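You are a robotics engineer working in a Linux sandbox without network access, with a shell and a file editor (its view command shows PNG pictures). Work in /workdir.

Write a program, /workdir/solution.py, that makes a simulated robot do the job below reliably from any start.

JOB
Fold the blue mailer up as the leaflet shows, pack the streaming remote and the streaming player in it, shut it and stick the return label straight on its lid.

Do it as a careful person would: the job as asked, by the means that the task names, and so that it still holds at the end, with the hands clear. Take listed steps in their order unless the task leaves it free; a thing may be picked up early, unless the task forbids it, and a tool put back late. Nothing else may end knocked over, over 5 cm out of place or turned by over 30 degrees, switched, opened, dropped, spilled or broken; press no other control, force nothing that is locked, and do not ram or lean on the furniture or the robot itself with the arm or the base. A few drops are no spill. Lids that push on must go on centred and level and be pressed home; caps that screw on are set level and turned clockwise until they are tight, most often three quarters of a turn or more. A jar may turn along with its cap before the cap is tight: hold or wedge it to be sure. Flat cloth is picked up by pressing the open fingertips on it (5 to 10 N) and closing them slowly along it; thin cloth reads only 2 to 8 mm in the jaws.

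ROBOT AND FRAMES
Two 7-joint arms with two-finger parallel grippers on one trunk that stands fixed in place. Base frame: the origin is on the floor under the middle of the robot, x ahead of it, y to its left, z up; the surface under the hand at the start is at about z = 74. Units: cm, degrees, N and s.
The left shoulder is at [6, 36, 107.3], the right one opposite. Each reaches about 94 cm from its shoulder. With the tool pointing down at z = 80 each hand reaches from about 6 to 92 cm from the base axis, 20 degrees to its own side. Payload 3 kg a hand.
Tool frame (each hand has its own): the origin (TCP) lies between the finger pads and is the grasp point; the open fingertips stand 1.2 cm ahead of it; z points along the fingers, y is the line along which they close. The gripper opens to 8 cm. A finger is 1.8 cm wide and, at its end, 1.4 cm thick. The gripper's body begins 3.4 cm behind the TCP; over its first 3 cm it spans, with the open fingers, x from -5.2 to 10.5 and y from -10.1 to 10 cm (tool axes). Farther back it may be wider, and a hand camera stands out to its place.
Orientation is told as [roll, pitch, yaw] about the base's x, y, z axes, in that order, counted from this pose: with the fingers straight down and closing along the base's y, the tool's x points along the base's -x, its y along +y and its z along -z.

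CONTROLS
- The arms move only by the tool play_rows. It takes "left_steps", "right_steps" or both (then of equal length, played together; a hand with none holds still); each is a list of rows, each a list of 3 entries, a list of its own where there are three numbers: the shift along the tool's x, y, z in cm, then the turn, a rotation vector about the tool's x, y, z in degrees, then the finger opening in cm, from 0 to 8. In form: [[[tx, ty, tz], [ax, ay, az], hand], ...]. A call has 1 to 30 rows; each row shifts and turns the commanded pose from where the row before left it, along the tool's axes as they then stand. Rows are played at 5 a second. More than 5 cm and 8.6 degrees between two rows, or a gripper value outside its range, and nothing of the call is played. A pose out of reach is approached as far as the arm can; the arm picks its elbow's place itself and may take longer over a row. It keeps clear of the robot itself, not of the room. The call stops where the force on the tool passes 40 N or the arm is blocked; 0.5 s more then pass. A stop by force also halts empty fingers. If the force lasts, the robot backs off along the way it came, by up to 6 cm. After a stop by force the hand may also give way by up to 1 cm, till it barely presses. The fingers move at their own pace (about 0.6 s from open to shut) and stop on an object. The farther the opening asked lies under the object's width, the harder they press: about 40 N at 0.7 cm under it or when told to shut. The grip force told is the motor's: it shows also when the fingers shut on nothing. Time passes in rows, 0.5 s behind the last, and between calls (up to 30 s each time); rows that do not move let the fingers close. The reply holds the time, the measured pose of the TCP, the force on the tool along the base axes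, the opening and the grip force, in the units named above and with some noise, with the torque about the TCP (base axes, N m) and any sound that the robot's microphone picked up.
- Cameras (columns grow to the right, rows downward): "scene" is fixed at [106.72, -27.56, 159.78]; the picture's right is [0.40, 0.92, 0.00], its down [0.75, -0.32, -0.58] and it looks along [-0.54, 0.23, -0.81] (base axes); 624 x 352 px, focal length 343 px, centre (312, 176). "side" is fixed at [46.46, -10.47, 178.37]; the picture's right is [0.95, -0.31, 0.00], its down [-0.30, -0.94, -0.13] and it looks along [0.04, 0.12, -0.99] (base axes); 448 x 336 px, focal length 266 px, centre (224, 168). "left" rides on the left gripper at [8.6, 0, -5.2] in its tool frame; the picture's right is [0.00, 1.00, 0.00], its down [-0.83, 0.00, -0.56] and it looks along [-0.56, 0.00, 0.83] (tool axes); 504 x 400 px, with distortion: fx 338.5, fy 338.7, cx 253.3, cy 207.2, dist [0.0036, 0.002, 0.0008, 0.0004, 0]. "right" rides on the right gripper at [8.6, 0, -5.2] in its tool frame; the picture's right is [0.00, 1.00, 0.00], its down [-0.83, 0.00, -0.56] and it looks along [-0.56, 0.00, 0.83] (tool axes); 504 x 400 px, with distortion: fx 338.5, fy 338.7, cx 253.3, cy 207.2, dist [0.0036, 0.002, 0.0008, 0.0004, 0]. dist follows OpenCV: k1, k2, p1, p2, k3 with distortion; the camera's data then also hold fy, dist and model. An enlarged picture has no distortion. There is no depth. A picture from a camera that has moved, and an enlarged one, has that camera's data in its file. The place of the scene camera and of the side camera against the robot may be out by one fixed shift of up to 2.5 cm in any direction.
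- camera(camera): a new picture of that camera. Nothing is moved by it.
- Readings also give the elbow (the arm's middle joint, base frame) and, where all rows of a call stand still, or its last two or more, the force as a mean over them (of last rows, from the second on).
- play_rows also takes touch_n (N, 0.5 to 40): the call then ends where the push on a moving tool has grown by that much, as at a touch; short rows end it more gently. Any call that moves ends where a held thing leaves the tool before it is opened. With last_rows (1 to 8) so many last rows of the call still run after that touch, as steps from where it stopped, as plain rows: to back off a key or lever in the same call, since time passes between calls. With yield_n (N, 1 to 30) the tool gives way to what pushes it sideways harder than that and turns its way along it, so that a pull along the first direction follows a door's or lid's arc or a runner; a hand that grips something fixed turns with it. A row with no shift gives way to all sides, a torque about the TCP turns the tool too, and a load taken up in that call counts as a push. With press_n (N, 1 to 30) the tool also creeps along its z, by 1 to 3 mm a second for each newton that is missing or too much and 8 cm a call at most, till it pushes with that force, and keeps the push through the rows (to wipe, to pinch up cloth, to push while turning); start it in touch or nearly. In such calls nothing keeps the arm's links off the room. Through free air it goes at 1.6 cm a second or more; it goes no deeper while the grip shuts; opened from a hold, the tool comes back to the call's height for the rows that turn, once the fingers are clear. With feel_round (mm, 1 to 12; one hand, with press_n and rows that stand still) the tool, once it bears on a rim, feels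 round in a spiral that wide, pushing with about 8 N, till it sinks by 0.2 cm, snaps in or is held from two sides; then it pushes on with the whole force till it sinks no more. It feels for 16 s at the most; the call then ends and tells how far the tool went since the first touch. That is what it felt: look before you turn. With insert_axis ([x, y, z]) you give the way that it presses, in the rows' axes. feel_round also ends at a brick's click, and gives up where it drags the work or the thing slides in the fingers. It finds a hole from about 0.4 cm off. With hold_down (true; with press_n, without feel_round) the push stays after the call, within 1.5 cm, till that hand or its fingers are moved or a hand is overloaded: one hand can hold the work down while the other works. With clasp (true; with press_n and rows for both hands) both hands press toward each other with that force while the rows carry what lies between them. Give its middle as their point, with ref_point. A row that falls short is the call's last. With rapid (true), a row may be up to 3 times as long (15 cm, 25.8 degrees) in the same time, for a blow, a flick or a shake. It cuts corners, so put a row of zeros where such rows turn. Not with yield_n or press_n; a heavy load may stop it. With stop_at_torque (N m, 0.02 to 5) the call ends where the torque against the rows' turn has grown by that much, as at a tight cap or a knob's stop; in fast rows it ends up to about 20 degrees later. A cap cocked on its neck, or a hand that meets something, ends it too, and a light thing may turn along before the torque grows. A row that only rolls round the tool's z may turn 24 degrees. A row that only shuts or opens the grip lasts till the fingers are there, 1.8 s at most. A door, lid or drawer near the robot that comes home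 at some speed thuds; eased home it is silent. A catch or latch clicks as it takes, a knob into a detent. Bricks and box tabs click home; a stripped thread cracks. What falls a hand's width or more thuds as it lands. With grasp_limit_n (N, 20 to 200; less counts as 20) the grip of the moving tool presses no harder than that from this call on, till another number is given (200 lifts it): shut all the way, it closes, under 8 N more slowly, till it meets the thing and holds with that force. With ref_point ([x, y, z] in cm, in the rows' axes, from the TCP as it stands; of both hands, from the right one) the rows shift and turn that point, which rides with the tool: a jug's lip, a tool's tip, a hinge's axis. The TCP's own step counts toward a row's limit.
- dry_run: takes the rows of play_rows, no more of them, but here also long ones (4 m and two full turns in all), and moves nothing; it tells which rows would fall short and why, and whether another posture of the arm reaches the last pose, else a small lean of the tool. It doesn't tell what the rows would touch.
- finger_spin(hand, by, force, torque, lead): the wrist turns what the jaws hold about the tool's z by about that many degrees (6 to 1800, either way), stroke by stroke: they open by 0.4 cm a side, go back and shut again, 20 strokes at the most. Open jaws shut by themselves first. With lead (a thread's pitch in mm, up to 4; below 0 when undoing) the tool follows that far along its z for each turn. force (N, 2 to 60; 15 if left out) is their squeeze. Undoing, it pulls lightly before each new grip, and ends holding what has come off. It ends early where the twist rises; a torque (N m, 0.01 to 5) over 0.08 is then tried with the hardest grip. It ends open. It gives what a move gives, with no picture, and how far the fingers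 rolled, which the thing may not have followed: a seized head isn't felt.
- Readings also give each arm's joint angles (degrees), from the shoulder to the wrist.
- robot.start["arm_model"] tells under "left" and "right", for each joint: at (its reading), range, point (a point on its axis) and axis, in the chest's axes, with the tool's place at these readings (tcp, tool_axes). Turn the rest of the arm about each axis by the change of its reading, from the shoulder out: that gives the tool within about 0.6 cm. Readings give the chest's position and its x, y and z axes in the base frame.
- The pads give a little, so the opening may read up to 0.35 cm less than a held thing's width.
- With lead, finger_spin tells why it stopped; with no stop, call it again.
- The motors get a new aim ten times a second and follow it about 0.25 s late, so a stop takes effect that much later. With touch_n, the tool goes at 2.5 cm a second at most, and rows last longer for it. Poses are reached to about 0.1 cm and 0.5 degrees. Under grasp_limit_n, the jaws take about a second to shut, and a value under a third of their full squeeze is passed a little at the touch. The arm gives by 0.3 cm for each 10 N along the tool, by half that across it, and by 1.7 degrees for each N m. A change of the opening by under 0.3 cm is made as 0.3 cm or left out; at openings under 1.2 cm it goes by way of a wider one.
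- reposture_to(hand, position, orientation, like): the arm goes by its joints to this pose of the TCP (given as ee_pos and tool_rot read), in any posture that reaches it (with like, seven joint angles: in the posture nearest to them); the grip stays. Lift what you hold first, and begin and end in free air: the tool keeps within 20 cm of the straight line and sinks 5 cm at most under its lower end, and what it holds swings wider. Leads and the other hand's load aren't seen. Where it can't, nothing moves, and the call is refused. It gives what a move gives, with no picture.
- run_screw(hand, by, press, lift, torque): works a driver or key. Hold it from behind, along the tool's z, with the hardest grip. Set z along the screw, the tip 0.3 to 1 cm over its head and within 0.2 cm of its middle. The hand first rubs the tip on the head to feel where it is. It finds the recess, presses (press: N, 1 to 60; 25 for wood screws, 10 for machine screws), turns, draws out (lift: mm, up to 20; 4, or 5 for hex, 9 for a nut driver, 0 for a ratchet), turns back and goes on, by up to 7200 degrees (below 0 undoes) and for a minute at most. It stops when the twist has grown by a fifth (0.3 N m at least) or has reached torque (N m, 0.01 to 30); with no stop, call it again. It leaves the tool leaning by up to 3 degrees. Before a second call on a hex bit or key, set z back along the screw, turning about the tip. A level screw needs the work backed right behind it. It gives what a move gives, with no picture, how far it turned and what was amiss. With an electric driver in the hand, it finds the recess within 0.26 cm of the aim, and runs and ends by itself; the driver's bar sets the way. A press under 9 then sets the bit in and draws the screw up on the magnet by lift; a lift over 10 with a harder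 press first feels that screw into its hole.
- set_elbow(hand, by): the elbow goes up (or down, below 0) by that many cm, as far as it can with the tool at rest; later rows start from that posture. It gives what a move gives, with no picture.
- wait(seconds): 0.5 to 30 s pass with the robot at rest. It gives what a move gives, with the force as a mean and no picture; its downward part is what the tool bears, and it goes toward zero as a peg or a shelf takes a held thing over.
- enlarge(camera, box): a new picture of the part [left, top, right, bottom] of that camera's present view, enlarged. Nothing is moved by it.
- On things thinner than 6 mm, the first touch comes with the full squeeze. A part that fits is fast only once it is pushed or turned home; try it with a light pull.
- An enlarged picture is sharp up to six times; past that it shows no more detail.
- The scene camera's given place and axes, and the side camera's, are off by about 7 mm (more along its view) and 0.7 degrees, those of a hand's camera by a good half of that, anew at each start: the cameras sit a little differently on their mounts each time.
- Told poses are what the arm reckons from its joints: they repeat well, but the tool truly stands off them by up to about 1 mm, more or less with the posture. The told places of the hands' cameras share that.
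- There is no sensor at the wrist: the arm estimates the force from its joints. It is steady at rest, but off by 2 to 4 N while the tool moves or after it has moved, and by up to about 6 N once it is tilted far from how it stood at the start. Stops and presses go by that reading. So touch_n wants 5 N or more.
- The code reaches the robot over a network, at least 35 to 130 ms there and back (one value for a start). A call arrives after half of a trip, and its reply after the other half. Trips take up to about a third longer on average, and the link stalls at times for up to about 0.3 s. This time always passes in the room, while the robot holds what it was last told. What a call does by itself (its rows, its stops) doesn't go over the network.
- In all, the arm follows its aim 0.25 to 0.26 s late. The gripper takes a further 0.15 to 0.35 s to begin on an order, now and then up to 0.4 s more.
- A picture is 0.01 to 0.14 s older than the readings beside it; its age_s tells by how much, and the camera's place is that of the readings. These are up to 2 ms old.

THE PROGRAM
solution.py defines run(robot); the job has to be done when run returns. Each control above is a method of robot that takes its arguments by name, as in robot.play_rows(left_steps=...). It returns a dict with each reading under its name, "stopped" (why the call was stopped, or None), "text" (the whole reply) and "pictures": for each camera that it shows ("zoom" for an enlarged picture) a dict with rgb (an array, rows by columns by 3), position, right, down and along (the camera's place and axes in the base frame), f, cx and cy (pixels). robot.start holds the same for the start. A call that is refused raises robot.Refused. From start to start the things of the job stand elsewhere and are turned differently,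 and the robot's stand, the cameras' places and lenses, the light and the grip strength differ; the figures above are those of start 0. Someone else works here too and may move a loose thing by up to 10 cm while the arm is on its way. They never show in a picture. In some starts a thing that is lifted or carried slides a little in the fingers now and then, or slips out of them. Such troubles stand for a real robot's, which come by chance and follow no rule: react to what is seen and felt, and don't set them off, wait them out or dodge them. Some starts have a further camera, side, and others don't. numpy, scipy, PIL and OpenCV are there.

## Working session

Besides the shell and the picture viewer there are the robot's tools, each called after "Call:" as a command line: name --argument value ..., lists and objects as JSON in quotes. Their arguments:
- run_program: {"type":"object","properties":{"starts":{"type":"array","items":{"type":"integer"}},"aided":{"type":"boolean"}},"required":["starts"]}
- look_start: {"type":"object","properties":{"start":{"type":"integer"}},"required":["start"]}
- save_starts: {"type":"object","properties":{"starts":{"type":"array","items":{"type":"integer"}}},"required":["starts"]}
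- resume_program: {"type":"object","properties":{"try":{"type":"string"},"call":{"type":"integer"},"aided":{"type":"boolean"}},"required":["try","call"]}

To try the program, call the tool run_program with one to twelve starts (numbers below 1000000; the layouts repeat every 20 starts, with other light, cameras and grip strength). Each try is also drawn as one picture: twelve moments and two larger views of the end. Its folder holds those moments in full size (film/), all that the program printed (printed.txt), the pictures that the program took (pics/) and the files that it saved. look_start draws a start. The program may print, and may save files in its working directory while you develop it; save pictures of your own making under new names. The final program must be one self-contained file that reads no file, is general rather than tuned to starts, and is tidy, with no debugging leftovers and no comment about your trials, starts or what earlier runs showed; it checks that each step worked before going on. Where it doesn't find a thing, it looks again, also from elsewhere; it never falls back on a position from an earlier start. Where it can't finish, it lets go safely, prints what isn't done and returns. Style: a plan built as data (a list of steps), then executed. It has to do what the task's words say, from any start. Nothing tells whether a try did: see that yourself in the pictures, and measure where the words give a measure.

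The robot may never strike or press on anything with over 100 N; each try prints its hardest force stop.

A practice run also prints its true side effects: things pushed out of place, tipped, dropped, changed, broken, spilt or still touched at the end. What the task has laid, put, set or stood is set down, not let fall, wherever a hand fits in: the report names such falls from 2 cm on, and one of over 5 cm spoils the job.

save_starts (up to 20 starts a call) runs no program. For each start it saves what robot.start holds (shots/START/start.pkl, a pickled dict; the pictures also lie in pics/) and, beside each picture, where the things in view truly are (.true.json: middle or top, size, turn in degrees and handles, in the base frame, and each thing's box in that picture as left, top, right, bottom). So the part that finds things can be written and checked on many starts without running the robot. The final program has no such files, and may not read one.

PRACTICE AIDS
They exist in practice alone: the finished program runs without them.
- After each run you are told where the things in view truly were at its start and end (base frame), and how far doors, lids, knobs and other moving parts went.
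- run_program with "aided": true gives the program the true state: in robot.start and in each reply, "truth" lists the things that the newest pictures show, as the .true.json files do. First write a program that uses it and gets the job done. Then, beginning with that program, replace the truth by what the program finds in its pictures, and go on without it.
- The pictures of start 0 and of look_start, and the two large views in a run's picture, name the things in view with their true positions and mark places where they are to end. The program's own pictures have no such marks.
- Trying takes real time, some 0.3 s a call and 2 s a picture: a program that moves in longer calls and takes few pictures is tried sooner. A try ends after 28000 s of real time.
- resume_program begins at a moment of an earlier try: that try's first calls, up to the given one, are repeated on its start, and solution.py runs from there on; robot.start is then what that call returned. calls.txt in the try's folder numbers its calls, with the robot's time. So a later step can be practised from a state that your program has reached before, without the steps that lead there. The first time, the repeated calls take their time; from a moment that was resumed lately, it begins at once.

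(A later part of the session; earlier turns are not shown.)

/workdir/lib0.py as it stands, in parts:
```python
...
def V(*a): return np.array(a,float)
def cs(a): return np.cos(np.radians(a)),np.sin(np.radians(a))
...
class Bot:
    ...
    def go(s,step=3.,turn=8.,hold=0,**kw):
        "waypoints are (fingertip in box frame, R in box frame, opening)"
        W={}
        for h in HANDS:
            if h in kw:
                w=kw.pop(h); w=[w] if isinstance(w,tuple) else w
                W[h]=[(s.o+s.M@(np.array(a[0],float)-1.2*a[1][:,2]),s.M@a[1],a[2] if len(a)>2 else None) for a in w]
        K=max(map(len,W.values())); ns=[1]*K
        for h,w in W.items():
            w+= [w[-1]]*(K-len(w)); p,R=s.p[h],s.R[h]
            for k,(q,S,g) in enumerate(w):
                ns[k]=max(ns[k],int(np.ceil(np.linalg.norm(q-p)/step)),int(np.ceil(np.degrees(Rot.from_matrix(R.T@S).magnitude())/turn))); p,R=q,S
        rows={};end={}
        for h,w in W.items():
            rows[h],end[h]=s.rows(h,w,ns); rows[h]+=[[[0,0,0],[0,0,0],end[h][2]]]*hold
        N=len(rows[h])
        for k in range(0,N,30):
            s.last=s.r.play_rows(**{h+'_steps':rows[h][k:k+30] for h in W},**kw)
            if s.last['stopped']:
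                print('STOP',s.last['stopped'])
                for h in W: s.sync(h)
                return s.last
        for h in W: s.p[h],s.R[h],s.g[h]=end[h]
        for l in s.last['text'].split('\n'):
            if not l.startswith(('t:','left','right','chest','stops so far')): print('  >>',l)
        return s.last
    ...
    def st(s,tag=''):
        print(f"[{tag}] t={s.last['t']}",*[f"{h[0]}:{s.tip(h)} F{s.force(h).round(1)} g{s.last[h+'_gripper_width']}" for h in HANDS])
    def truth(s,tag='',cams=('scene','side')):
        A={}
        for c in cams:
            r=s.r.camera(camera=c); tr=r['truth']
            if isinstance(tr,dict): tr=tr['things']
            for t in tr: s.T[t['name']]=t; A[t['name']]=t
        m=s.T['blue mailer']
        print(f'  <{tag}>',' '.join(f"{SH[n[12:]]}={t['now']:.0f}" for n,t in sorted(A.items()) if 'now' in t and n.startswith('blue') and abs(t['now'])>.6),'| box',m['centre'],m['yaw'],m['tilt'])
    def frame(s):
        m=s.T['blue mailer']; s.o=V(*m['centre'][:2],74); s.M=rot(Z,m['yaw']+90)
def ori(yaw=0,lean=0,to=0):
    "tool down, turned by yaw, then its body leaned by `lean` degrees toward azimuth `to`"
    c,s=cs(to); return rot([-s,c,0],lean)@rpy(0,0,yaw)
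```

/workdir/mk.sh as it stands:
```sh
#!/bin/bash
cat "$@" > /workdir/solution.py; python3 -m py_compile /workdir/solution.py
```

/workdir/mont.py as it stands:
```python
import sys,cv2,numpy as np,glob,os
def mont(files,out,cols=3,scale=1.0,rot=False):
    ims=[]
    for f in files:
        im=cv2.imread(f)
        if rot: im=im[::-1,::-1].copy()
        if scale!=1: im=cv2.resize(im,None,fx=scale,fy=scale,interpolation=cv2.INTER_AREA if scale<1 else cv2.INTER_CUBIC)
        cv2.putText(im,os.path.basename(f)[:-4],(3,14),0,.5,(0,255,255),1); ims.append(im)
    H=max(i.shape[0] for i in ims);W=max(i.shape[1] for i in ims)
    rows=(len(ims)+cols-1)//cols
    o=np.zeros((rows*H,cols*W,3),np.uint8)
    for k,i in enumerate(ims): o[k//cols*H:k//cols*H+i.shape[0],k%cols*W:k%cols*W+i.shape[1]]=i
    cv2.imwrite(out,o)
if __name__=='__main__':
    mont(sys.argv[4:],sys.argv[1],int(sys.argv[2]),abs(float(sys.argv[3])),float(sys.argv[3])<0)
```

Call:
run_program --starts '[12]' --aided true

```text
start 12: the program ran to its end; ended at 52 s after 49 calls; force stops 0; side effects: rp box is still touched; picture: runs/005_start12/film.png
truly, at the start (base frame, cm): blue mailer middle [55.3, -5.3, 74.1], turned -87.0 degrees; streaming remote middle [47.3, 25.4, 74.8], turned -68.0 degrees; blue mailer inside top [55.7, -5.3, 74.3], turned -87.0 degrees; streaming player middle [65.1, 24.0, 74.8], turned -109.0 degrees; return label middle [59.4, -44.0, 81.5], turned -78.0 degrees; blue mailer right inner wall middle [56.2, -24.1, 74.1], turned to 0.0 degrees (shut 90.0, open 0.0); blue mailer right wall top middle [56.1, -20.9, 74.1], turned to 0.0 degrees (shut 90.0, open 0.0); blue mailer right outer wall middle [55.9, -17.6, 74.1], turned to -0.0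 degrees (shut 90.0, open 0.0); blue mailer right front ear middle [47.7, -17.1, 74.1], turned to -0.0 degrees (shut 90.0, open 0.0); blue mailer right back ear middle [64.1, -16.3, 74.1], turned to 0.0 degrees (shut 90.0, open 0.0); label feeder middle [63.4, -43.1, 77.7], turned -78.0 degrees; blue mailer front wall middle [47.0, -5.8, 74.1], turned to 0.0 degrees (shut 90.0, open 0.0); blue mailer right lid wing middle [72.4, -14.8, 74.1], turned to 0.0 degrees (shut 90.0, open 0.0); blue mailer left inner wall middle [54.3, 13.5, 74.1], turned to 0.0 degrees (shut 90.0, open 0.0); blue mailer back wall middle [63.6, -4.9, 74.1], turned to -0.0 degrees (shut 90.0, open 0.0); blue mailer left wall top middle [54.5, 10.2, 74.1], turned to 0.0 degrees (shut 90.0, open 0.0)
truly, at the end (base frame, cm): blue mailer middle [55.5, -5.4, 74.1], turned -87.0 degrees; streaming remote middle [47.3, 25.4, 74.8], turned -68.0 degrees; blue mailer inside top [55.9, -5.4, 74.3], turned -87.0 degrees; streaming player middle [65.1, 24.0, 74.8], turned -109.0 degrees; return label middle [59.4, -44.0, 81.5], turned -78.0 degrees; blue mailer left outer wall middle [54.8, 6.9, 74.2], turned to 0.0 degrees (shut 90.0, open 0.0); blue mailer left back ear middle [63.0, 6.4, 74.2], turned to 0.0 degrees (shut 90.0, open 0.0); blue mailer back wall middle [63.8, -4.9, 74.1], turned to 0.0 degrees (shut 90.0, open 0.0); blue mailer front wall middle [47.2, -5.9, 74.2], turned to 0.4 degrees (shut 90.0, open 0.0); blue mailer right front ear middle [47.9, -17.2, 74.2], turned to 0.0 degrees (shut 90.0, open 0.0); blue mailer left wall top middle [54.6, 10.1, 74.2], turned to -0.0 degrees (shut 90.0, open 0.0); blue mailer left front ear middle [46.6, 5.5, 74.2], turned to -0.0 degrees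 (shut 90.0, open 0.0); blue mailer left inner wall middle [54.4, 13.4, 74.2], turned to -0.0 degrees (shut 90.0, open 0.0); blue mailer left lid wing middle [71.4, 5.9, 74.2], turned to 0.0 degrees (shut 90.0, open 0.0); blue mailer lid middle [72.0, -4.5, 74.1], turned to -0.0 degrees (shut 90.0, open 0.0); blue mailer right outer wall middle [56.2, -17.7, 74.2], turned to -0.0 degrees (shut 90.0, open 0.0)
truly, parts that move: blue mailer right inner wall turns from 90 (shut) to 0 (open) degrees: 0 at the start, 0 to 0 on the way, 0 at the end; blue mailer right wall top turns from 90 (shut) to 0 (open) degrees: 0 at the start, 0 to 0 on the way, -0 at the end; blue mailer right outer wall turns from 90 (shut) to 0 (open) degrees: -0 at the start, -0 to -0 on the way, -0 at the end; blue mailer right front ear turns from 90 (shut) to 0 (open) degrees: -0 at the start, -0 to -0 on the way, 0 at the end; blue mailer right back ear turns from 90 (shut) to 0 (open) degrees: 0 at the start, 0 to 0 on the way, 0 at the end; blue mailer front wall turns from 90 (shut) to 0 (open) degrees: 0 at the start, 0 to 5 on the way, 0.4 at the end; blue mailer right lid wing turns from 90 (shut) to 0 (open) degrees: 0 at the start, 0 to 0 on the way, 0 at the end; blue mailer left inner wall turns from 90 (shut) to 0 (open) degrees: 0 at the start, 0 to 0 on the way, -0 at the end
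g0.0
[-12.5] t=14.1 l:[3.06 5.93 0.33] F[-3.9  3.4 13.1] g0.0 r:[-12.52  -5.02   0.08] F[-0.6  2.4 -1.1] g0.0
[-12.4] t=15.5 l:[3.06 5.94 0.33] F[-3.6  3.1 13.1] g0.0 r:[-12.5   -5.01   0.09] F[-2.5  0.6 -1. ] g0.0
  <>  | box [55.3, -5.4, 74.1] -87.0 0
[5] t=16.8 l:[3.08 5.91 0.33] F[-2.7  2.7 12.7] g0.0 r:[-12.43  -5.06   0.23] F[-2.6  1.5 -2.4] g0.0
[10] t=18.0 l:[3.1  5.91 0.33] F[-1.9  2.8 12.7] g0.0 r:[-12.36  -5.01   0.73] F[-2.1  0.1 -2.6] g0.0
[15] t=19.2 l:[3.11 5.9  0.33] F[-1.8  2.4 12.7] g0.0 r:[-12.25  -5.06   1.13] F[ 0.1  1.4 -0.7] g0.0
  <15>  | box [55.5, -5.4, 74.1] -87.0 0
[20] t=20.5 l:[3.11 5.9  0.33] F[-1.8  2.3 12.7] g0.0 r:[-12.1   -5.02   1.52] F[-0.8  2.  -1.9] g0.0
[25] t=21.7 l:[3.11 5.9  0.33] F[-1.6  2.5 12.3] g0.0 r:[-11.89  -4.98   1.95] F[ 0.2  2.1 -1.8] g0.0
[30] t=22.8 l:[3.11 5.9  0.33] F[-1.6  2.2 12.6] g0.0 r:[-11.65  -4.99   2.33] F[-0.2  1.1 -2.1] g0.0
  <30>  | box [55.5, -5.4, 74.1] -87.0 0
[35] t=24.1 l:[3.11 5.9  0.33] F[-1.6  2.3 12.7] g0.0 r:[-11.39  -5.02   2.63] F[ 0.6  1.7 -1.9] g0.0
[40] t=25.3 l:[3.11 5.9  0.33] F[-1.3  2.4 12.5] g0.0 r:[-11.14  -5.01   3.  ] F[ 0.6  2.1 -2.7] g0.0
[45] t=26.5 l:[3.11 5.9  0.33] F[-1.3  2.3 12.5] g0.0 r:[-10.79  -5.06   3.27] F[ 0.4  1.5 -1.7] g0.0
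  <45>  | box [55.5, -5.4, 74.1] -87.0 0
[50] t=27.8 l:[3.11 5.9  0.33] F[-1.5  2.5 12.6] g0.0 r:[-10.47  -5.02   3.58] F[-0.   1.2 -1.6] g0.0
[55] t=29.0 l:[3.12 5.9  0.33] F[-1.6  2.2 12.4] g0.0 r:[-10.01  -5.02   3.83] F[-0.3  2.4 -1.2] g0.0
[60] t=30.2 l:[3.12 5.9  0.33] F[-1.4  2.3 12.4] g0.0 r:[-9.66 -4.99  3.97] F[-0.   1.5 -0.4] g0.0
  <60>  | box [55.5, -5.4, 74.1] -87.0 0
[65] t=31.5 l:[3.12 5.9  0.33] F[-1.6  2.4 12.5] g0.0 r:[-9.19 -5.03  4.19] F[ 0.   2.7 -0.3] g0.0
[70] t=32.7 l:[3.11 5.89 0.33] F[-1.2  2.4 12.3] g0.0 r:[-8.77 -5.    4.31] F[0.  2.5 1.1] g0.0
[75] t=33.9 l:[3.11 5.89 0.33] F[-1.2  2.4 12.5] g0.0 r:[-8.32 -4.99  4.35] F[ 0.2  2.2 -0.6] g0.0
  <75>  | box [55.5, -5.4, 74.1] -87.0 0
[80] t=35.2 l:[3.11 5.89 0.33] F[-1.2  2.1 12.5] g0.0 r:[-7.81 -4.98  4.42] F[ 0.4  2.4 -0.8] g0.0
[85] t=36.3 l:[3.11 5.89 0.33] F[-1.4  2.2 12.5] g0.0 r:[-7.28 -5.03  4.44] F[ 0.   2.2 -1. ] g0.0
[90] t=37.5 l:[3.11 5.89 0.33] F[-1.2  2.1 12.2] g0.0 r:[-6.85 -5.03  4.38] F[ 0.7  1.3 -0.8] g0.0
  <90>  | box [55.5, -5.4, 74.1] -87.0 0
[back] t=41.2 l:[3.11 5.89 0.33] F[-1.3  2.1 12.4] g0.0 r:[-13.1   -5.     4.69] F[1.7 2.1 0.1] g0.0
  <>  | box [55.5, -5.4, 74.1] -87.0 0
  <10 s later>  | box [55.5, -5.4, 74.1] -87.0 0
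```

```bash
cd /workdir; head -8 runs/005_start12/printed.txt; ls runs/005_start12/pics | head -30
```

```text
  <start>  | box [55.3, -5.3, 74.1] -87.0 0
[press] t=8.6 l:[3.05 5.95 0.33] F[-4.2  3.7 13.2] g0.0 r:[-13.54  -4.98   0.11] F[-0.1  2.8 -1.1] g0.0
[-13] t=10.0 l:[3.06 5.95 0.33] F[-4.3  3.4 13.3] g0.0 r:[-13.07  -5.03   0.13] F[-0.5  3.  -1.4] g0.0
[-12.8] t=11.4 l:[3.06 5.95 0.33] F[-4.2  3.5 13.2] g0.0 r:[-12.83  -5.     0.07] F[-0.7  2.9 -1. ] g0.0
[-12.6] t=12.7 l:[3.05 5.94 0.33] F[-4.3  3.3 13.2] g0.0 r:[-12.64  -4.97   0.08] F[-0.1  2.5 -0.8] g0.0
[-12.5] t=14.1 l:[3.06 5.93 0.33] F[-3.9  3.4 13.1] g0.0 r:[-12.52  -5.02   0.08] F[-0.6  2.4 -1.1] g0.0
[-12.4] t=15.5 l:[3.06 5.94 0.33] F[-3.6  3.1 13.1] g0.0 r:[-12.5   -5.01   0.09] F[-2.5  0.6 -1. ] g0.0
  <>  | box [55.3, -5.4, 74.1] -87.0 0
000_left.json
000_left.png
000_right.json
000_right.png
000_scene.json
000_scene.png
000_side.json
000_side.png
002_scene.json
002_scene.png
003_side.json
003_side.png
014_scene.json
014_scene.png
015_side.json
015_side.png
019_scene.json
019_scene.png
020_side.json
020_side.png
024_scene.json
024_scene.png
025_side.json
025_side.png
029_scene.json
029_scene.png
030_side.json
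030_side.png
034_scene.json
034_scene.png
```

```bash
cd /workdir; cat > e1.py <<'E'
def pad(p,R,side,g):
    "tool tip so that the inner lower edge of the finger on tool-y `side` is at p"
    return (np.array(p,float)-side*g/2*R[:,1],R,g)
def run(robot):
    b=Bot(robot)
    b.go(left=([55,30,105],ori(),0),right=([50,-35,105],ori(),0))
    b.truth('start'); b.frame()
    L=ori(-90); R=ori(90,3,180); print(R[:,1])
    b.go(left=([3,6,8],L,0),right=pad([-13,-5,15],R,1,8))
    b.go(left=([3,6,1],L,0),right=pad([-12,-5,1],R,1,8))
    b.go(left=([3,6,-.5],L,0),right=pad([-12,-5,.05],R,1,8),step=.3,hold=3); b.st('press')
    for u in (-11.4,-11.2,-11.1,-11.0):
        b.go(right=pad([u,-5,.05],R,1,8),hold=3); b.st(u)
    b.truth()
    for a in range(5,95,5):
        c,s=cs(a)
        b.go(right=pad([-5.4-5.6*c,-5,max(.05,5.6*s-a/90)],R,1,8),hold=0)
        if a%15==0: b.st(a); b.truth(a)
    b.go(right=pad([-11,-5,4.6],R,1,8),hold=2,step=.5); b.st('back'); b.truth()
    robot.wait(seconds=10); b.truth('10 s later')
E
./mk.sh lib0.py e1.py
```

```text
(no output)
```

Call:
run_program --starts '[12]' --aided true

```text
start 12: the program ran to its end; ended at 43 s after 48 calls; force stops 0; side effects: rp box is still touched; picture: runs/006_start12/film.png
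truly, at the start (base frame, cm): blue mailer middle [55.3, -5.3, 74.1], turned -87.0 degrees; streaming remote middle [47.3, 25.4, 74.8], turned -68.0 degrees; blue mailer inside top [55.7, -5.3, 74.3], turned -87.0 degrees; streaming player middle [65.1, 24.0, 74.8], turned -109.0 degrees; return label middle [59.4, -44.0, 81.5], turned -78.0 degrees; blue mailer right inner wall middle [56.2, -24.1, 74.1], turned to 0.0 degrees (shut 90.0, open 0.0); blue mailer right wall top middle [56.1, -20.9, 74.1], turned to 0.0 degrees (shut 90.0, open 0.0); blue mailer right outer wall middle [55.9, -17.6, 74.1], turned to -0.0 degrees (shut 90.0, open 0.0); blue mailer right front ear middle [47.7, -17.1, 74.1], turned to -0.0 degrees (shut 90.0, open 0.0); blue mailer right back ear middle [64.1, -16.3, 74.1], turned to 0.0 degrees (shut 90.0, open 0.0); label feeder middle [63.4, -43.1, 77.7], turned -78.0 degrees; blue mailer front wall middle [47.0, -5.8, 74.1], turned to 0.0 degrees (shut 90.0, open 0.0); blue mailer right lid wing middle [72.4, -14.8, 74.1], turned to 0.0 degrees (shut 90.0, open 0.0); blue mailer left inner wall middle [54.3, 13.5, 74.1], turned to 0.0 degrees (shut 90.0, open 0.0); blue mailer back wall middle [63.6, -4.9, 74.1], turned to -0.0 degrees (shut 90.0, open 0.0); blue mailer left wall top middle [54.5, 10.2, 74.1], turned to 0.0 degrees (shut 90.0, open 0.0)
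truly, at the end (base frame, cm): blue mailer middle [55.5, -5.4, 74.1], turned -87.0 degrees; streaming remote middle [47.3, 25.4, 74.8], turned -68.0 degrees; blue mailer inside top [55.9, -5.4, 74.3], turned -87.0 degrees; streaming player middle [65.1, 24.0, 74.8], turned -109.0 degrees; return label middle [59.4, -44.0, 81.5], turned -78.0 degrees; blue mailer left outer wall middle [54.8, 6.8, 74.2], turned to 0.0 degrees (shut 90.0, open 0.0); blue mailer left back ear middle [63.0, 6.4, 74.2], turned to 0.0 degrees (shut 90.0, open 0.0); blue mailer front wall middle [47.2, -5.9, 74.2], turned to 1.4 degrees (shut 90.0, open 0.0); blue mailer back wall middle [63.8, -5.0, 74.1], turned to 0.0 degrees (shut 90.0, open 0.0); blue mailer right front ear middle [47.9, -17.2, 74.2], turned to 0.0 degrees (shut 90.0, open 0.0); blue mailer left wall top middle [54.6, 10.1, 74.2], turned to -0.0 degrees (shut 90.0, open 0.0); blue mailer right outer wall middle [56.1, -17.7, 74.2], turned to -0.0 degrees (shut 90.0, open 0.0); blue mailer left front ear middle [46.6, 5.4, 74.2], turned to 0.0 degrees (shut 90.0, open 0.0); blue mailer left inner wall middle [54.4, 13.3, 74.2], turned to -0.0 degrees (shut 90.0, open 0.0); blue mailer left lid wing middle [71.4, 5.8, 74.2], turned to 0.0 degrees (shut 90.0, open 0.0); blue mailer right wall top middle [56.3, -21.0, 74.2], turned to -0.0 degrees (shut 90.0, open 0.0)
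truly, parts that move: blue mailer right inner wall turns from 90 (shut) to 0 (open) degrees: 0 at the start, 0 to 0 on the way, 0 at the end; blue mailer right wall top turns from 90 (shut) to 0 (open) degrees: 0 at the start, 0 to 0 on the way, -0 at the end; blue mailer right outer wall turns from 90 (shut) to 0 (open) degrees: -0 at the start, -0 to -0 on the way, -0 at the end; blue mailer right front ear turns from 90 (shut) to 0 (open) degrees: -0 at the start, -0 to -0 on the way, 0 at the end; blue mailer right back ear turns from 90 (shut) to 0 (open) degrees: 0 at the start, 0 to 0 on the way, 0 at the end; blue mailer front wall turns from 90 (shut) to 0 (open) degrees: 0 at the start, 0 to 1.4 on the way, 1.4 at the end; blue mailer right lid wing turns from 90 (shut) to 0 (open) degrees: 0 at the start, 0 to 0 on the way, 0 at the end; blue mailer left inner wall turns from 90 (shut) to 0 (open) degrees: 0 at the start, 0 to 0 on the way, -0 at the end
  <start>  | box [55.3, -5.3, 74.1] -87.0 0
[-1.    0.   -0.05]
[press] t=8.4 l:[3.11 5.93 0.31] F[-6.4  4.1 17.6] g0.0 r:[-8.13 -5.01  0.3 ] F[-0.3  2.3  0.1] g8.01
[-11.4] t=9.8 l:[3.11 5.92 0.31] F[-6.6  4.3 17.7] g0.0 r:[-7.41 -5.03  0.3 ] F[1.  2.4 0.5] g7.96
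[-11.2] t=11.2 l:[3.11 5.92 0.31] F[-6.3  4.1 17.8] g0.0 r:[-7.24 -4.99  0.31] F[-0.1  1.3 -1.3] g8.01
[-11.1] t=12.6 l:[3.12 5.92 0.32] F[-5.7  3.8 17.3] g0.0 r:[-7.16 -5.03  0.3 ] F[-2.   1.4  0.7] g8.01
[-11.0] t=14.0 l:[3.13 5.91 0.32] F[-5.6  3.6 17. ] g0.0 r:[-7.15 -5.04  0.3 ] F[-3.4  1.9  1.3] g8.01
  <>  | box [55.4, -5.4, 74.1] -87.0 0
[15] t=16.4 l:[3.17 5.89 0.33] F[-4.6  2.8 17.1] g0.0 r:[-6.89 -5.03  1.49] F[ 0.6  1.  -2.4] g8.01
  <15> F=1 | box [55.4, -5.4, 74.1] -87.0 0
[30] t=19.1 l:[3.17 5.89 0.33] F[-4.7  2.6 16.6] g0.0 r:[-6.27 -5.08  2.65] F[-0.5  1.2 -1.2] g8.01
  <30> F=1 | box [55.4, -5.4, 74.1] -87.0 0
[45] t=21.5 l:[3.17 5.89 0.33] F[-4.7  2.6 17.2] g0.0 r:[-5.35 -5.    3.75] F[-1.2 -0.1 -0.7] g8.01
  <45> F=1 | box [55.4, -5.4, 74.1] -87.0 0
[60] t=24.0 l:[3.18 5.89 0.33] F[-4.4  2.6 16.9] g0.0 r:[-4.26 -5.06  4.41] F[-1.1  0.1 -1.5] g8.01
  <60> F=1 | box [55.4, -5.4, 74.1] -87.0 0
[75] t=26.5 l:[3.18 5.88 0.33] F[-4.1  2.5 17.1] g0.0 r:[-2.87 -4.99  4.81] F[-0.1  1.8 -0.9] g8.01
  <75> F=1 | box [55.4, -5.4, 74.1] -87.0 0
[90] t=29.0 l:[3.18 5.88 0.33] F[-4.1  2.2 17. ] g0.0 r:[-1.51 -5.03  4.8 ] F[0.8 1.7 0. ] g8.01
  <90> F=1 | box [55.4, -5.4, 74.1] -87.0 0
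[back] t=32.5 l:[3.18 5.88 0.33] F[-4.2  2.4 16.9] g0.0 r:[-7.12 -4.97  4.81] F[2.2 1.2 1. ] g8.01
  <> F=1 | box [55.5, -5.4, 74.1] -87.0 0
  <10 s later> F=1 | box [55.5, -5.4, 74.1] -87.0 0
```

```bash
cd /workdir; cat >> lib0.py <<'E'
def pad(p,R,side,g):
    "tool tip so that the inner lower edge of the finger on tool-y `side` is at p"
    return (np.array(p,float)-side*g/2*R[:,1],R,g)
E
cat > e1.py <<'E'
def run(robot):
    b=Bot(robot)
    b.go(left=([55,30,105],ori(),0),right=([50,-35,105],ori(),0))
    b.truth('start'); b.frame()
    L=ori(-90); R=ori(90,3,180)
    b.go(left=([3,4,8],L,0),right=pad([-13,-5,15],R,1,8))
    b.go(left=([3,4,1],L,0),right=pad([-12,-5,1],R,1,8))
    b.go(left=([3,4,-.7],L,0),right=pad([-12,-5,.05],R,1,8),step=.3,hold=3); b.st('press')
    for push in (.2,.4,.6):
        b.go(right=[pad([-12,-5,.05],R,1,8)],hold=2)
        w=[pad([-11.3,-5,.05],R,1,8),pad([-11.2+push*.7,-5,.05],R,1,8)]
        for a in (5,10,17,25):
            c,s=cs(a); w.append(pad([-5.4-5.8*c+push,-5,5.8*s],R,1,8))
        b.go(right=w); b.st(push); b.truth(push); 
        b.go(right=pad([-13,-5,2.4],R,1,8)); b.truth('back'); b.frame()
        if b.T['blue mailer front wall']['now']>4: break
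E
./mk.sh lib0.py e1.py
```

```text
(no output)
```

Call:
run_program --starts '[12]' --aided true

```text
start 12: the program ran to its end; ended at 21 s after 27 calls; force stops 0; side effects: rp box is still touched; picture: runs/007_start12/film.png
truly, at the start (base frame, cm): blue mailer middle [55.3, -5.3, 74.1], turned -87.0 degrees; streaming remote middle [47.3, 25.4, 74.8], turned -68.0 degrees; blue mailer inside top [55.7, -5.3, 74.3], turned -87.0 degrees; streaming player middle [65.1, 24.0, 74.8], turned -109.0 degrees; return label middle [59.4, -44.0, 81.5], turned -78.0 degrees; blue mailer right inner wall middle [56.2, -24.1, 74.1], turned to 0.0 degrees (shut 90.0, open 0.0); blue mailer right wall top middle [56.1, -20.9, 74.1], turned to 0.0 degrees (shut 90.0, open 0.0); blue mailer right outer wall middle [55.9, -17.6, 74.1], turned to -0.0 degrees (shut 90.0, open 0.0); blue mailer right front ear middle [47.7, -17.1, 74.1], turned to -0.0 degrees (shut 90.0, open 0.0); blue mailer right back ear middle [64.1, -16.3, 74.1], turned to 0.0 degrees (shut 90.0, open 0.0); label feeder middle [63.4, -43.1, 77.7], turned -78.0 degrees; blue mailer front wall middle [47.0, -5.8, 74.1], turned to 0.0 degrees (shut 90.0, open 0.0); blue mailer right lid wing middle [72.4, -14.8, 74.1], turned to 0.0 degrees (shut 90.0, open 0.0); blue mailer left inner wall middle [54.3, 13.5, 74.1], turned to 0.0 degrees (shut 90.0, open 0.0); blue mailer back wall middle [63.6, -4.9, 74.1], turned to -0.0 degrees (shut 90.0, open 0.0); blue mailer left wall top middle [54.5, 10.2, 74.1], turned to 0.0 degrees (shut 90.0, open 0.0)
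truly, at the end (base frame, cm): blue mailer middle [55.9, -5.5, 74.1], turned -84.0 degrees; streaming remote middle [47.3, 25.4, 74.8], turned -68.0 degrees; blue mailer inside top [56.3, -5.5, 74.3], turned -84.0 degrees; streaming player middle [65.1, 24.0, 74.8], turned -109.0 degrees; return label middle [59.4, -44.0, 81.5], turned -78.0 degrees; blue mailer front wall middle [47.6, -6.3, 74.2], turned to -0.0 degrees (shut 90.0, open 0.0); blue mailer back wall middle [64.2, -4.7, 74.2], turned to 0.0 degrees (shut 90.0, open 0.0); blue mailer right front ear middle [48.8, -17.6, 74.2], turned to 0.0 degrees (shut 90.0, open 0.0); blue mailer left outer wall middle [54.7, 6.7, 74.2], turned to 0.0 degrees (shut 90.0, open 0.0); blue mailer left back ear middle [63.0, 6.6, 74.2], turned to 0.0 degrees (shut 90.0, open 0.0); blue mailer left wall top middle [54.4, 10.0, 74.2], turned to -0.0 degrees (shut 90.0, open 0.0); blue mailer right outer wall middle [57.1, -17.7, 74.2], turned to 0.0 degrees (shut 90.0, open 0.0); blue mailer left front ear middle [46.6, 5.0, 74.2], turned to 0.0 degrees (shut 90.0, open 0.0); blue mailer lid middle [72.4, -3.9, 74.2], turned to -0.0 degrees (shut 90.0, open 0.0); blue mailer right wall top middle [57.4, -21.0, 74.2], turned to -0.0 degrees (shut 90.0, open 0.0); blue mailer left lid wing middle [71.4, 6.4, 74.2], turned to 0.0 degrees (shut 90.0, open 0.0)
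truly, parts that move: blue mailer right inner wall turns from 90 (shut) to 0 (open) degrees: 0 at the start, 0 to 0 on the way, 0 at the end; blue mailer right wall top turns from 90 (shut) to 0 (open) degrees: 0 at the start, 0 to 0 on the way, -0 at the end; blue mailer right outer wall turns from 90 (shut) to 0 (open) degrees: -0 at the start, -0 to -0 on the way, 0 at the end; blue mailer right front ear turns from 90 (shut) to 0 (open) degrees: -0 at the start, -0 to -0 on the way, 0 at the end; blue mailer right back ear turns from 90 (shut) to 0 (open) degrees: 0 at the start, 0 to 0 on the way, 0 at the end; blue mailer front wall turns from 90 (shut) to 0 (open) degrees: 0 at the start, 0 to 1.1 on the way, -0 at the end; blue mailer right lid wing turns from 90 (shut) to 0 (open) degrees: 0 at the start, 0 to 0 on the way, 0 at the end; blue mailer left inner wall turns from 90 (shut) to 0 (open) degrees: 0 at the start, 0 to 0 on the way, 0 at the end
  <start>  | box [55.3, -5.3, 74.1] -87.0 0
[press] t=8.8 l:[3.14 3.87 0.31] F[-5.6  4.6 20.7] g0.0 r:[-8.1  -5.02  0.33] F[ 0.3  2.4 -0.9] g8.01
[0.2] t=11.8 l:[3.18 3.85 0.31] F[-3.9  3.5 19.5] g0.0 r:[-6.51 -5.04  2.68] F[ 1.4  0.7 -1.1] g8.01
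  <0.2> F=1 | box [55.4, -5.4, 74.1] -87.0 0
  <back> F=1 | box [55.4, -5.4, 74.1] -87.0 0
[0.4] t=15.8 l:[3.21 3.91 0.31] F[-1.9  2.6 18.4] g0.0 r:[-6.34 -5.12  2.67] F[ 1.   1.4 -2. ] g8.01
  <0.4>  | box [55.6, -5.5, 74.1] -86.0 0
  <back>  | box [55.6, -5.5, 74.1] -86.0 0
[0.6] t=19.9 l:[3.18 4.02 0.31] F[ 0.6  2.2 18.2] g0.0 r:[-6.12 -5.03  2.65] F[-0.   0.9 -0.9] g8.01
  <0.6>  | box [55.9, -5.5, 74.1] -84.0 0
  <back>  | box [55.9, -5.5, 74.1] -84.0 0
```

```bash
cd /workdir; cat > e1.py <<'E'
def run(robot):
    b=Bot(robot)
    b.go(left=([55,30,105],ori(),0),right=([50,-35,105],ori(),0))
    b.truth('start'); b.frame()
    L=ori(-180); R=ori(90,3,180)
    b.go(left=[([5,20,25],ori(-90),8),([8,0,20],L,8),([8,0,8],L,8)])
    b.go(right=[pad([-16,-20,20],R,1,8),pad([-14,-2.5,10],R,1,8)])
    b.go(left=([8,0,1],L,8),right=pad([-12,-2.5,1],R,1,8))
    b.go(left=([8,0,-.7],L,8),right=pad([-12,-2.5,.05],R,1,8),step=.3,hold=3); b.st('press')
    for push in (.2,.4,.6):
        b.go(right=[pad([-12,-2.5,.05],R,1,8)],hold=2)
        w=[pad([-11.3,-2.5,.05],R,1,8),pad([-11.2+push*.7,-2.5,.05],R,1,8)]
        for a in (5,10,17,25):
            c,s=cs(a); w.append(pad([-5.4-5.8*c+push,-2.5,5.8*s],R,1,8))
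        b.go(right=w); b.st(push); b.truth(push); 
        b.go(right=pad([-13,-2.5,2.4],R,1,8)); b.truth('back'); b.frame()
        if b.T['blue mailer front wall']['now']>4: break
E
./mk.sh lib0.py e1.py
```

```text
(no output)
```

Call:
run_program --starts '[12]' --aided true

```text
start 12: the program ran to its end; ended at 27 s after 28 calls; force stops 0; side effects: rp box back is still touched; picture: runs/008_start12/film.png
truly, at the start (base frame, cm): blue mailer middle [55.3, -5.3, 74.1], turned -87.0 degrees; streaming remote middle [47.3, 25.4, 74.8], turned -68.0 degrees; blue mailer inside top [55.7, -5.3, 74.3], turned -87.0 degrees; streaming player middle [65.1, 24.0, 74.8], turned -109.0 degrees; return label middle [59.4, -44.0, 81.5], turned -78.0 degrees; blue mailer right inner wall middle [56.2, -24.1, 74.1], turned to 0.0 degrees (shut 90.0, open 0.0); blue mailer right wall top middle [56.1, -20.9, 74.1], turned to 0.0 degrees (shut 90.0, open 0.0); blue mailer right outer wall middle [55.9, -17.6, 74.1], turned to -0.0 degrees (shut 90.0, open 0.0); blue mailer right front ear middle [47.7, -17.1, 74.1], turned to -0.0 degrees (shut 90.0, open 0.0); blue mailer right back ear middle [64.1, -16.3, 74.1], turned to 0.0 degrees (shut 90.0, open 0.0); label feeder middle [63.4, -43.1, 77.7], turned -78.0 degrees; blue mailer front wall middle [47.0, -5.8, 74.1], turned to 0.0 degrees (shut 90.0, open 0.0); blue mailer right lid wing middle [72.4, -14.8, 74.1], turned to 0.0 degrees (shut 90.0, open 0.0); blue mailer left inner wall middle [54.3, 13.5, 74.1], turned to 0.0 degrees (shut 90.0, open 0.0); blue mailer back wall middle [63.6, -4.9, 74.1], turned to -0.0 degrees (shut 90.0, open 0.0); blue mailer left wall top middle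 [54.5, 10.2, 74.1], turned to 0.0 degrees (shut 90.0, open 0.0)
truly, at the end (base frame, cm): blue mailer middle [55.4, -5.4, 74.2], turned -87.0 degrees; streaming remote middle [47.3, 25.4, 74.8], turned -68.0 degrees; blue mailer inside top [55.8, -5.4, 74.3], turned -87.0 degrees; streaming player middle [65.1, 24.0, 74.8], turned -109.0 degrees; return label middle [59.4, -44.0, 81.5], turned -78.0 degrees; blue mailer back wall middle [63.8, -5.0, 74.1], turned to 0.0 degrees (shut 90.0, open 0.0); blue mailer right front ear middle [47.8, -17.2, 74.2], turned to 0.0 degrees (shut 90.0, open 0.0); blue mailer front wall middle [47.1, -5.8, 74.2], turned to -0.0 degrees (shut 90.0, open 0.0); blue mailer lid middle [71.9, -4.6, 74.1], turned to 0.0 degrees (shut 90.0, open 0.0); blue mailer right back ear middle [64.2, -16.4, 74.2], turned to 0.0 degrees (shut 90.0, open 0.0); blue mailer left back ear middle [63.0, 6.3, 74.2], turned to 0.0 degrees (shut 90.0, open 0.0); blue mailer right outer wall middle [56.0, -17.7, 74.2], turned to 0.0 degrees (shut 90.0, open 0.0); blue mailer right lid wing middle [72.5, -14.9, 74.2], turned to 0.0 degrees (shut 90.0, open 0.0); blue mailer left lid wing middle [71.5, 5.8, 74.2], turned to 0.0 degrees (shut 90.0, open 0.0); blue mailer right wall top middle [56.2, -21.0, 74.2], turned to -0.0 degrees (shut 90.0, open 0.0); blue mailer left outer wall middle [54.8, 6.9, 74.2], turned to 0.0 degrees (shut 90.0, open 0.0)
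truly, parts that move: blue mailer right inner wall turns from 90 (shut) to 0 (open) degrees: 0 at the start, 0 to 0 on the way, -0 at the end; blue mailer right wall top turns from 90 (shut) to 0 (open) degrees: 0 at the start, 0 to 0 on the way, -0 at the end; blue mailer right outer wall turns from 90 (shut) to 0 (open) degrees: -0 at the start, -0 to -0 on the way, 0 at the end; blue mailer right front ear turns from 90 (shut) to 0 (open) degrees: -0 at the start, -0 to -0 on the way, 0 at the end; blue mailer right back ear turns from 90 (shut) to 0 (open) degrees: 0 at the start, 0 to 0 on the way, 0 at the end; blue mailer front wall turns from 90 (shut) to 0 (open) degrees: 0 at the start, 0 to 0 on the way, -0 at the end; blue mailer right lid wing turns from 90 (shut) to 0 (open) degrees: 0 at the start, 0 to 0 on the way, 0 at the end; blue mailer left inner wall turns from 90 (shut) to 0 (open) degrees: 0 at the start, 0 to 0 on the way, 0 at the end
  <start>  | box [55.3, -5.3, 74.1] -87.0 0
[press] t=15.6 l:[ 8.12 -0.17  0.31] F[-5.9  5.4 19.8] g7.99 r:[-8.65 -7.18  2.99] F[0.5 1.5 0.2] g7.99
[0.2] t=17.9 l:[ 8.14 -0.17  0.31] F[-6.3  5.3 20.3] g7.99 r:[-8.16 -7.25  2.98] F[-1.1  2.1 -0.5] g7.99
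  <0.2>  | box [55.4, -5.4, 74.2] -87.0 0
  <back>  | box [55.4, -5.4, 74.2] -87.0 0
[0.4] t=21.9 l:[ 8.06 -0.07  0.31] F[-4.5  4.2 18.6] g7.99 r:[-7.96 -7.27  2.99] F[-0.4  1.1 -0.3] g7.99
  <0.4>  | box [55.4, -5.4, 74.2] -87.0 0
  <back>  | box [55.4, -5.4, 74.2] -87.0 0
[0.6] t=26.0 l:[ 8.07 -0.08  0.31] F[-4.8  4.4 19.4] g7.99 r:[-7.81 -7.26  2.78] F[ 0.9  1.4 -2.2] g7.99
  <0.6>  | box [55.4, -5.4, 74.2] -87.0 0
  <back>  | box [55.4, -5.4, 74.2] -87.0 0
```

```bash
cd /workdir; F=($(ls runs/008_start12/pics/*.png)); python3 mont.py v/a.png 2 1.3 ${F[@]: -2}
```

```text
(no output)
```

View /workdir/v/a.png

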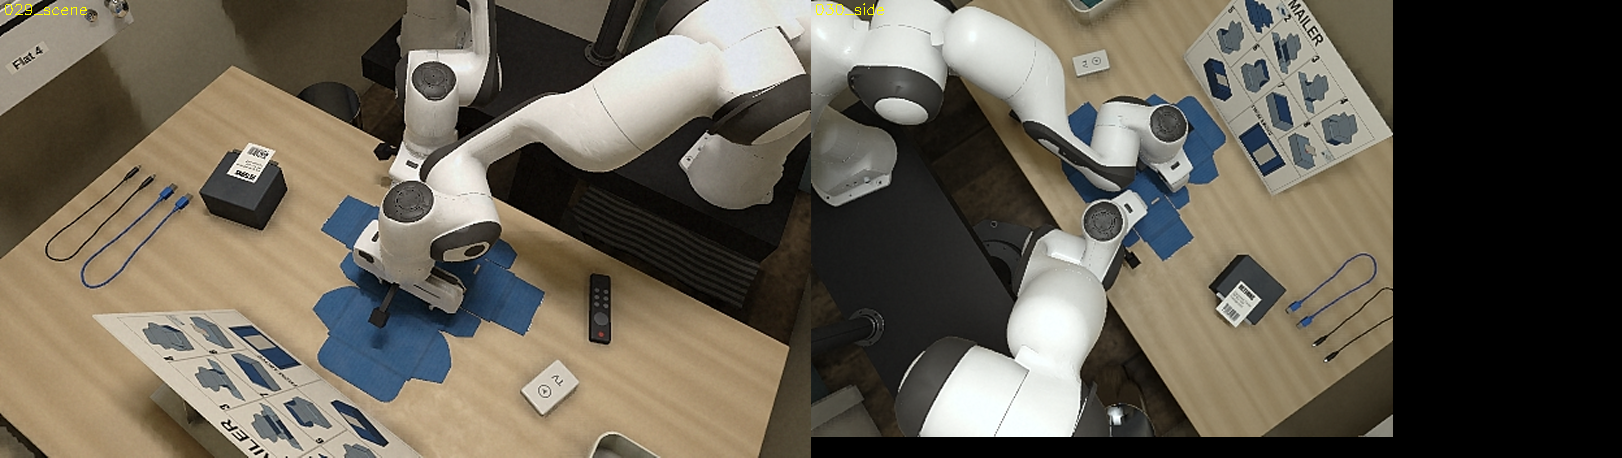

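```bash
cd /workdir; python3 - <<'E'
s=open('lib0.py').read()
s=s.replace("""        for h in W: s.p[h],s.R[h],s.g[h]=end[h]
""","""        for h in W:
            s.p[h],s.R[h],s.g[h]=end[h]
            e=np.linalg.norm(s.p[h]-s.last[h+'_ee_pos'])
            if e>1.2: print('  !! short',h,round(e,1))
""")
open('lib0.py','w').write(s)
E
cat > e1.py <<'E'
def run(robot):
    b=Bot(robot)
    b.go(left=([55,30,105],ori(),0),right=([50,-35,105],ori(),0))
    b.truth('start'); b.frame()
    L=ori(-90,20,90); R=ori(90,3,180)
    b.go(left=[([5,20,25],ori(-90),8),([4,4,8],L,8)])
    b.go(right=[pad([-16,-20,20],R,1,8),pad([-14,-5,10],R,1,8)])
    b.go(left=([4,4,1],L,8),right=pad([-12,-5,1],R,1,8))
    b.go(left=([4,4,-.5],L,8),right=pad([-12,-5,.05],R,1,8),step=.3,hold=3); b.st('press')
    for push in (.2,.4,.6,.8):
        b.go(right=[pad([-12,-5,.05],R,1,8)],hold=2)
        w=[pad([-11.3,-5,.05],R,1,8),pad([-11.2+push*.7,-5,.05],R,1,8)]
        for a in (5,10,17,25):
            c,s=cs(a); w.append(pad([-5.4-5.8*c+push,-5,5.8*s],R,1,8))
        b.go(right=w); b.st(push); b.truth(push); 
        b.go(right=pad([-13,-5,2.4],R,1,8)); b.truth('back')
        if b.T['blue mailer front wall']['now']>4: break
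E
./mk.sh lib0.py e1.py
```

```text
(no output)
```

Call:
run_program --starts '[12]' --aided true

```text
start 12: the program ran to its end; ended at 30 s after 35 calls; force stops 1, the hardest at 40 N; side effects: rp box is still touched; rp box back is still touched; picture: runs/009_start12/film.png
truly, at the start (base frame, cm): blue mailer middle [55.3, -5.3, 74.1], turned -87.0 degrees; streaming remote middle [47.3, 25.4, 74.8], turned -68.0 degrees; blue mailer inside top [55.7, -5.3, 74.3], turned -87.0 degrees; streaming player middle [65.1, 24.0, 74.8], turned -109.0 degrees; return label middle [59.4, -44.0, 81.5], turned -78.0 degrees; blue mailer right inner wall middle [56.2, -24.1, 74.1], turned to 0.0 degrees (shut 90.0, open 0.0); blue mailer right wall top middle [56.1, -20.9, 74.1], turned to 0.0 degrees (shut 90.0, open 0.0); blue mailer right outer wall middle [55.9, -17.6, 74.1], turned to -0.0 degrees (shut 90.0, open 0.0); blue mailer right front ear middle [47.7, -17.1, 74.1], turned to -0.0 degrees (shut 90.0, open 0.0); blue mailer right back ear middle [64.1, -16.3, 74.1], turned to 0.0 degrees (shut 90.0, open 0.0); label feeder middle [63.4, -43.1, 77.7], turned -78.0 degrees; blue mailer front wall middle [47.0, -5.8, 74.1], turned to 0.0 degrees (shut 90.0, open 0.0); blue mailer right lid wing middle [72.4, -14.8, 74.1], turned to 0.0 degrees (shut 90.0, open 0.0); blue mailer left inner wall middle [54.3, 13.5, 74.1], turned to 0.0 degrees (shut 90.0, open 0.0); blue mailer back wall middle [63.6, -4.9, 74.1], turned to -0.0 degrees (shut 90.0, open 0.0); blue mailer left wall top middle [54.5, 10.2, 74.1], turned to 0.0 degrees (shut 90.0, open 0.0)
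truly, at the end (base frame, cm): blue mailer middle [55.7, -5.4, 74.1], turned -86.0 degrees; streaming remote middle [47.3, 25.4, 74.8], turned -68.0 degrees; blue mailer inside top [56.1, -5.4, 74.3], turned -86.0 degrees; streaming player middle [65.1, 24.0, 74.8], turned -109.0 degrees; return label middle [59.4, -44.0, 81.5], turned -78.0 degrees; blue mailer front wall middle [47.4, -6.0, 74.2], turned to 0.0 degrees (shut 90.0, open 0.0); blue mailer back wall middle [64.1, -4.8, 74.1], turned to -0.0 degrees (shut 90.0, open 0.0); blue mailer right front ear middle [48.3, -17.3, 74.2], turned to 0.0 degrees (shut 90.0, open 0.0); blue mailer left back ear middle [63.1, 6.5, 74.2], turned to 0.0 degrees (shut 90.0, open 0.0); blue mailer left outer wall middle [54.9, 6.9, 74.2], turned to 0.0 degrees (shut 90.0, open 0.0); blue mailer left wall top middle [54.6, 10.1, 74.2], turned to -0.0 degrees (shut 90.0, open 0.0); blue mailer right outer wall middle [56.6, -17.7, 74.2], turned to 0.0 degrees (shut 90.0, open 0.0); blue mailer lid middle [72.2, -4.3, 74.2], turned to 0.0 degrees (shut 90.0, open 0.0); blue mailer left lid wing middle [71.6, 6.1, 74.2], turned to 0.0 degrees (shut 90.0, open 0.0); blue mailer left inner wall middle [54.4, 13.4, 74.2], turned to -0.0 degrees (shut 90.0, open 0.0); blue mailer right wall top middle [56.8, -21.0, 74.2], turned to 0.0 degrees (shut 90.0, open 0.0)
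truly, parts that move: blue mailer right inner wall turns from 90 (shut) to 0 (open) degrees: 0 at the start, 0 to 0 on the way, 0 at the end; blue mailer right wall top turns from 90 (shut) to 0 (open) degrees: 0 at the start, 0 to 0 on the way, 0 at the end; blue mailer right outer wall turns from 90 (shut) to 0 (open) degrees: -0 at the start, -0 to -0 on the way, 0 at the end; blue mailer right front ear turns from 90 (shut) to 0 (open) degrees: -0 at the start, -0 to -0 on the way, 0 at the end; blue mailer right back ear turns from 90 (shut) to 0 (open) degrees: 0 at the start, 0 to 0 on the way, 0 at the end; blue mailer front wall turns from 90 (shut) to 0 (open) degrees: 0 at the start, 0 to 0.8 on the way, 0 at the end; blue mailer right lid wing turns from 90 (shut) to 0 (open) degrees: 0 at the start, 0 to 0 on the way, 0 at the end; blue mailer left inner wall turns from 90 (shut) to 0 (open) degrees: 0 at the start, 0 to 0 on the way, -0 at the end
  <start>  | box [55.3, -5.3, 74.1] -87.0 0
[press] t=13.8 l:[4.09 3.96 0.58] F[-7.8  3.3 24. ] g8.01 r:[-8.1  -5.01  0.33] F[1.4 0.8 0.5] g7.99
[0.2] t=16.8 l:[4.12 3.94 0.58] F[-4.9  1.9 23.7] g8.01 r:[-6.59 -5.05  2.75] F[ 0.1  0.9 -1.1] g7.99
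  <0.2>  | box [55.4, -5.4, 74.1] -87.0 0
  <back>  | box [55.4, -5.4, 74.1] -87.0 0
[0.4] t=20.8 l:[4.15 3.93 0.6 ] F[-3.5  1.5 23.1] g8.01 r:[-6.35 -5.05  2.72] F[-0.3  0.7 -0.4] g7.99
  <0.4> F=1 | box [55.4, -5.4, 74.1] -87.0 0
  <back> F=1 | box [55.4, -5.4, 74.1] -87.0 0
[0.6] t=24.8 l:[4.31 3.93 0.62] F[-1.2  0.9 23.1] g8.01 r:[-6.12 -5.1   2.72] F[-0.5  2.2 -3. ] g7.99
  <0.6>  | box [55.6, -5.4, 74.1] -86.0 0
  <back>  | box [55.6, -5.4, 74.1] -86.0 0
STOP stopped in row 6 (left hand): the force on the tool passed its limit at 40 N (the readings are from after the stop); the commanded pose is now the measured one
[0.8] t=28.9 l:[4.43 3.96 0.64] F[-0.4 -0.1  4.7] g7.99 r:[-6.48 -5.13  1.71] F[0.3 2.2 0.7] g7.99
  <0.8>  | box [55.7, -5.4, 74.1] -86.0 0
  <back>  | box [55.7, -5.4, 74.1] -86.0 0
```

```bash
cd /workdir; cat > e1.py <<'E'
def run(robot):
    b=Bot(robot)
    b.go(left=([55,30,105],ori(),0),right=([50,-35,105],ori(),0))
    b.truth('start'); b.frame()
    L=ori(-90,20,90); R=ori(90,3,180)
    b.go(left=[([5,20,25],ori(-90),8),([4,4,8],L,8)])
    b.go(right=[pad([-16,-20,20],R,1,8),pad([-14,-5,10],R,1,8)])
    b.go(left=([4,4,1],L,8),right=pad([-12,-5,1],R,1,8))
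    b.go(left=([4,4,-.3],L,8),step=.3,hold=3); b.st('press')
    for face,lean in (('out',0),('out',5),('out',-5),('x',0),('x',15),('x',35),('in',0),('out',10)):
        c,s=cs(lean)
        if face=='out': R=ori(90,lean,180); off=1.4*R[:,1]; g=0
        if face=='x': R=ori(0,lean,180); off=.9*R[:,0]; g=0
        if face=='in': R=ori(90,lean,180); off=-4*R[:,1]; g=8
        z0={'out':max(0,2.8*s),'x':1.8*s*.8,'in':0.28}[face]
        P=lambda u,z:(V(u,-5,z)+off,R,g)
        b.go(right=P(-12.2,3),hold=2)
        if face=='in': z0=.0; R=ori(90,2.2,180); off=-4*R[:,1]
        b.go(right=P(-12.2,z0-.1),hold=2,step=1); b.st(f'{face} {lean}')
        for push in (.15,.35):
            b.go(right=[P(-12.2,z0+1),P(-12,z0-.05)],hold=2)
            w=[P(-11.4,z0-.05),P(-11.2+push*.7,z0-.05)]
            for a in (3,6,10,15):
                c,s=cs(a); w.append(P(-5.4-5.8*c+push,z0+5.8*s))
            b.go(right=w); b.truth(f'{face} {lean} {push}',('side',))
            b.go(right=P(-12.2,z0+1.5))
            if b.T['blue mailer front wall']['now']>2:
                b.go(right=[P(-12.2,z0+3),P(-9,z0+3),P(-9,z0+.35),P(-9,z0+1)]); b.truth('flat',('side',))
E
./mk.sh lib0.py e1.py
```

```text
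(no output)
```

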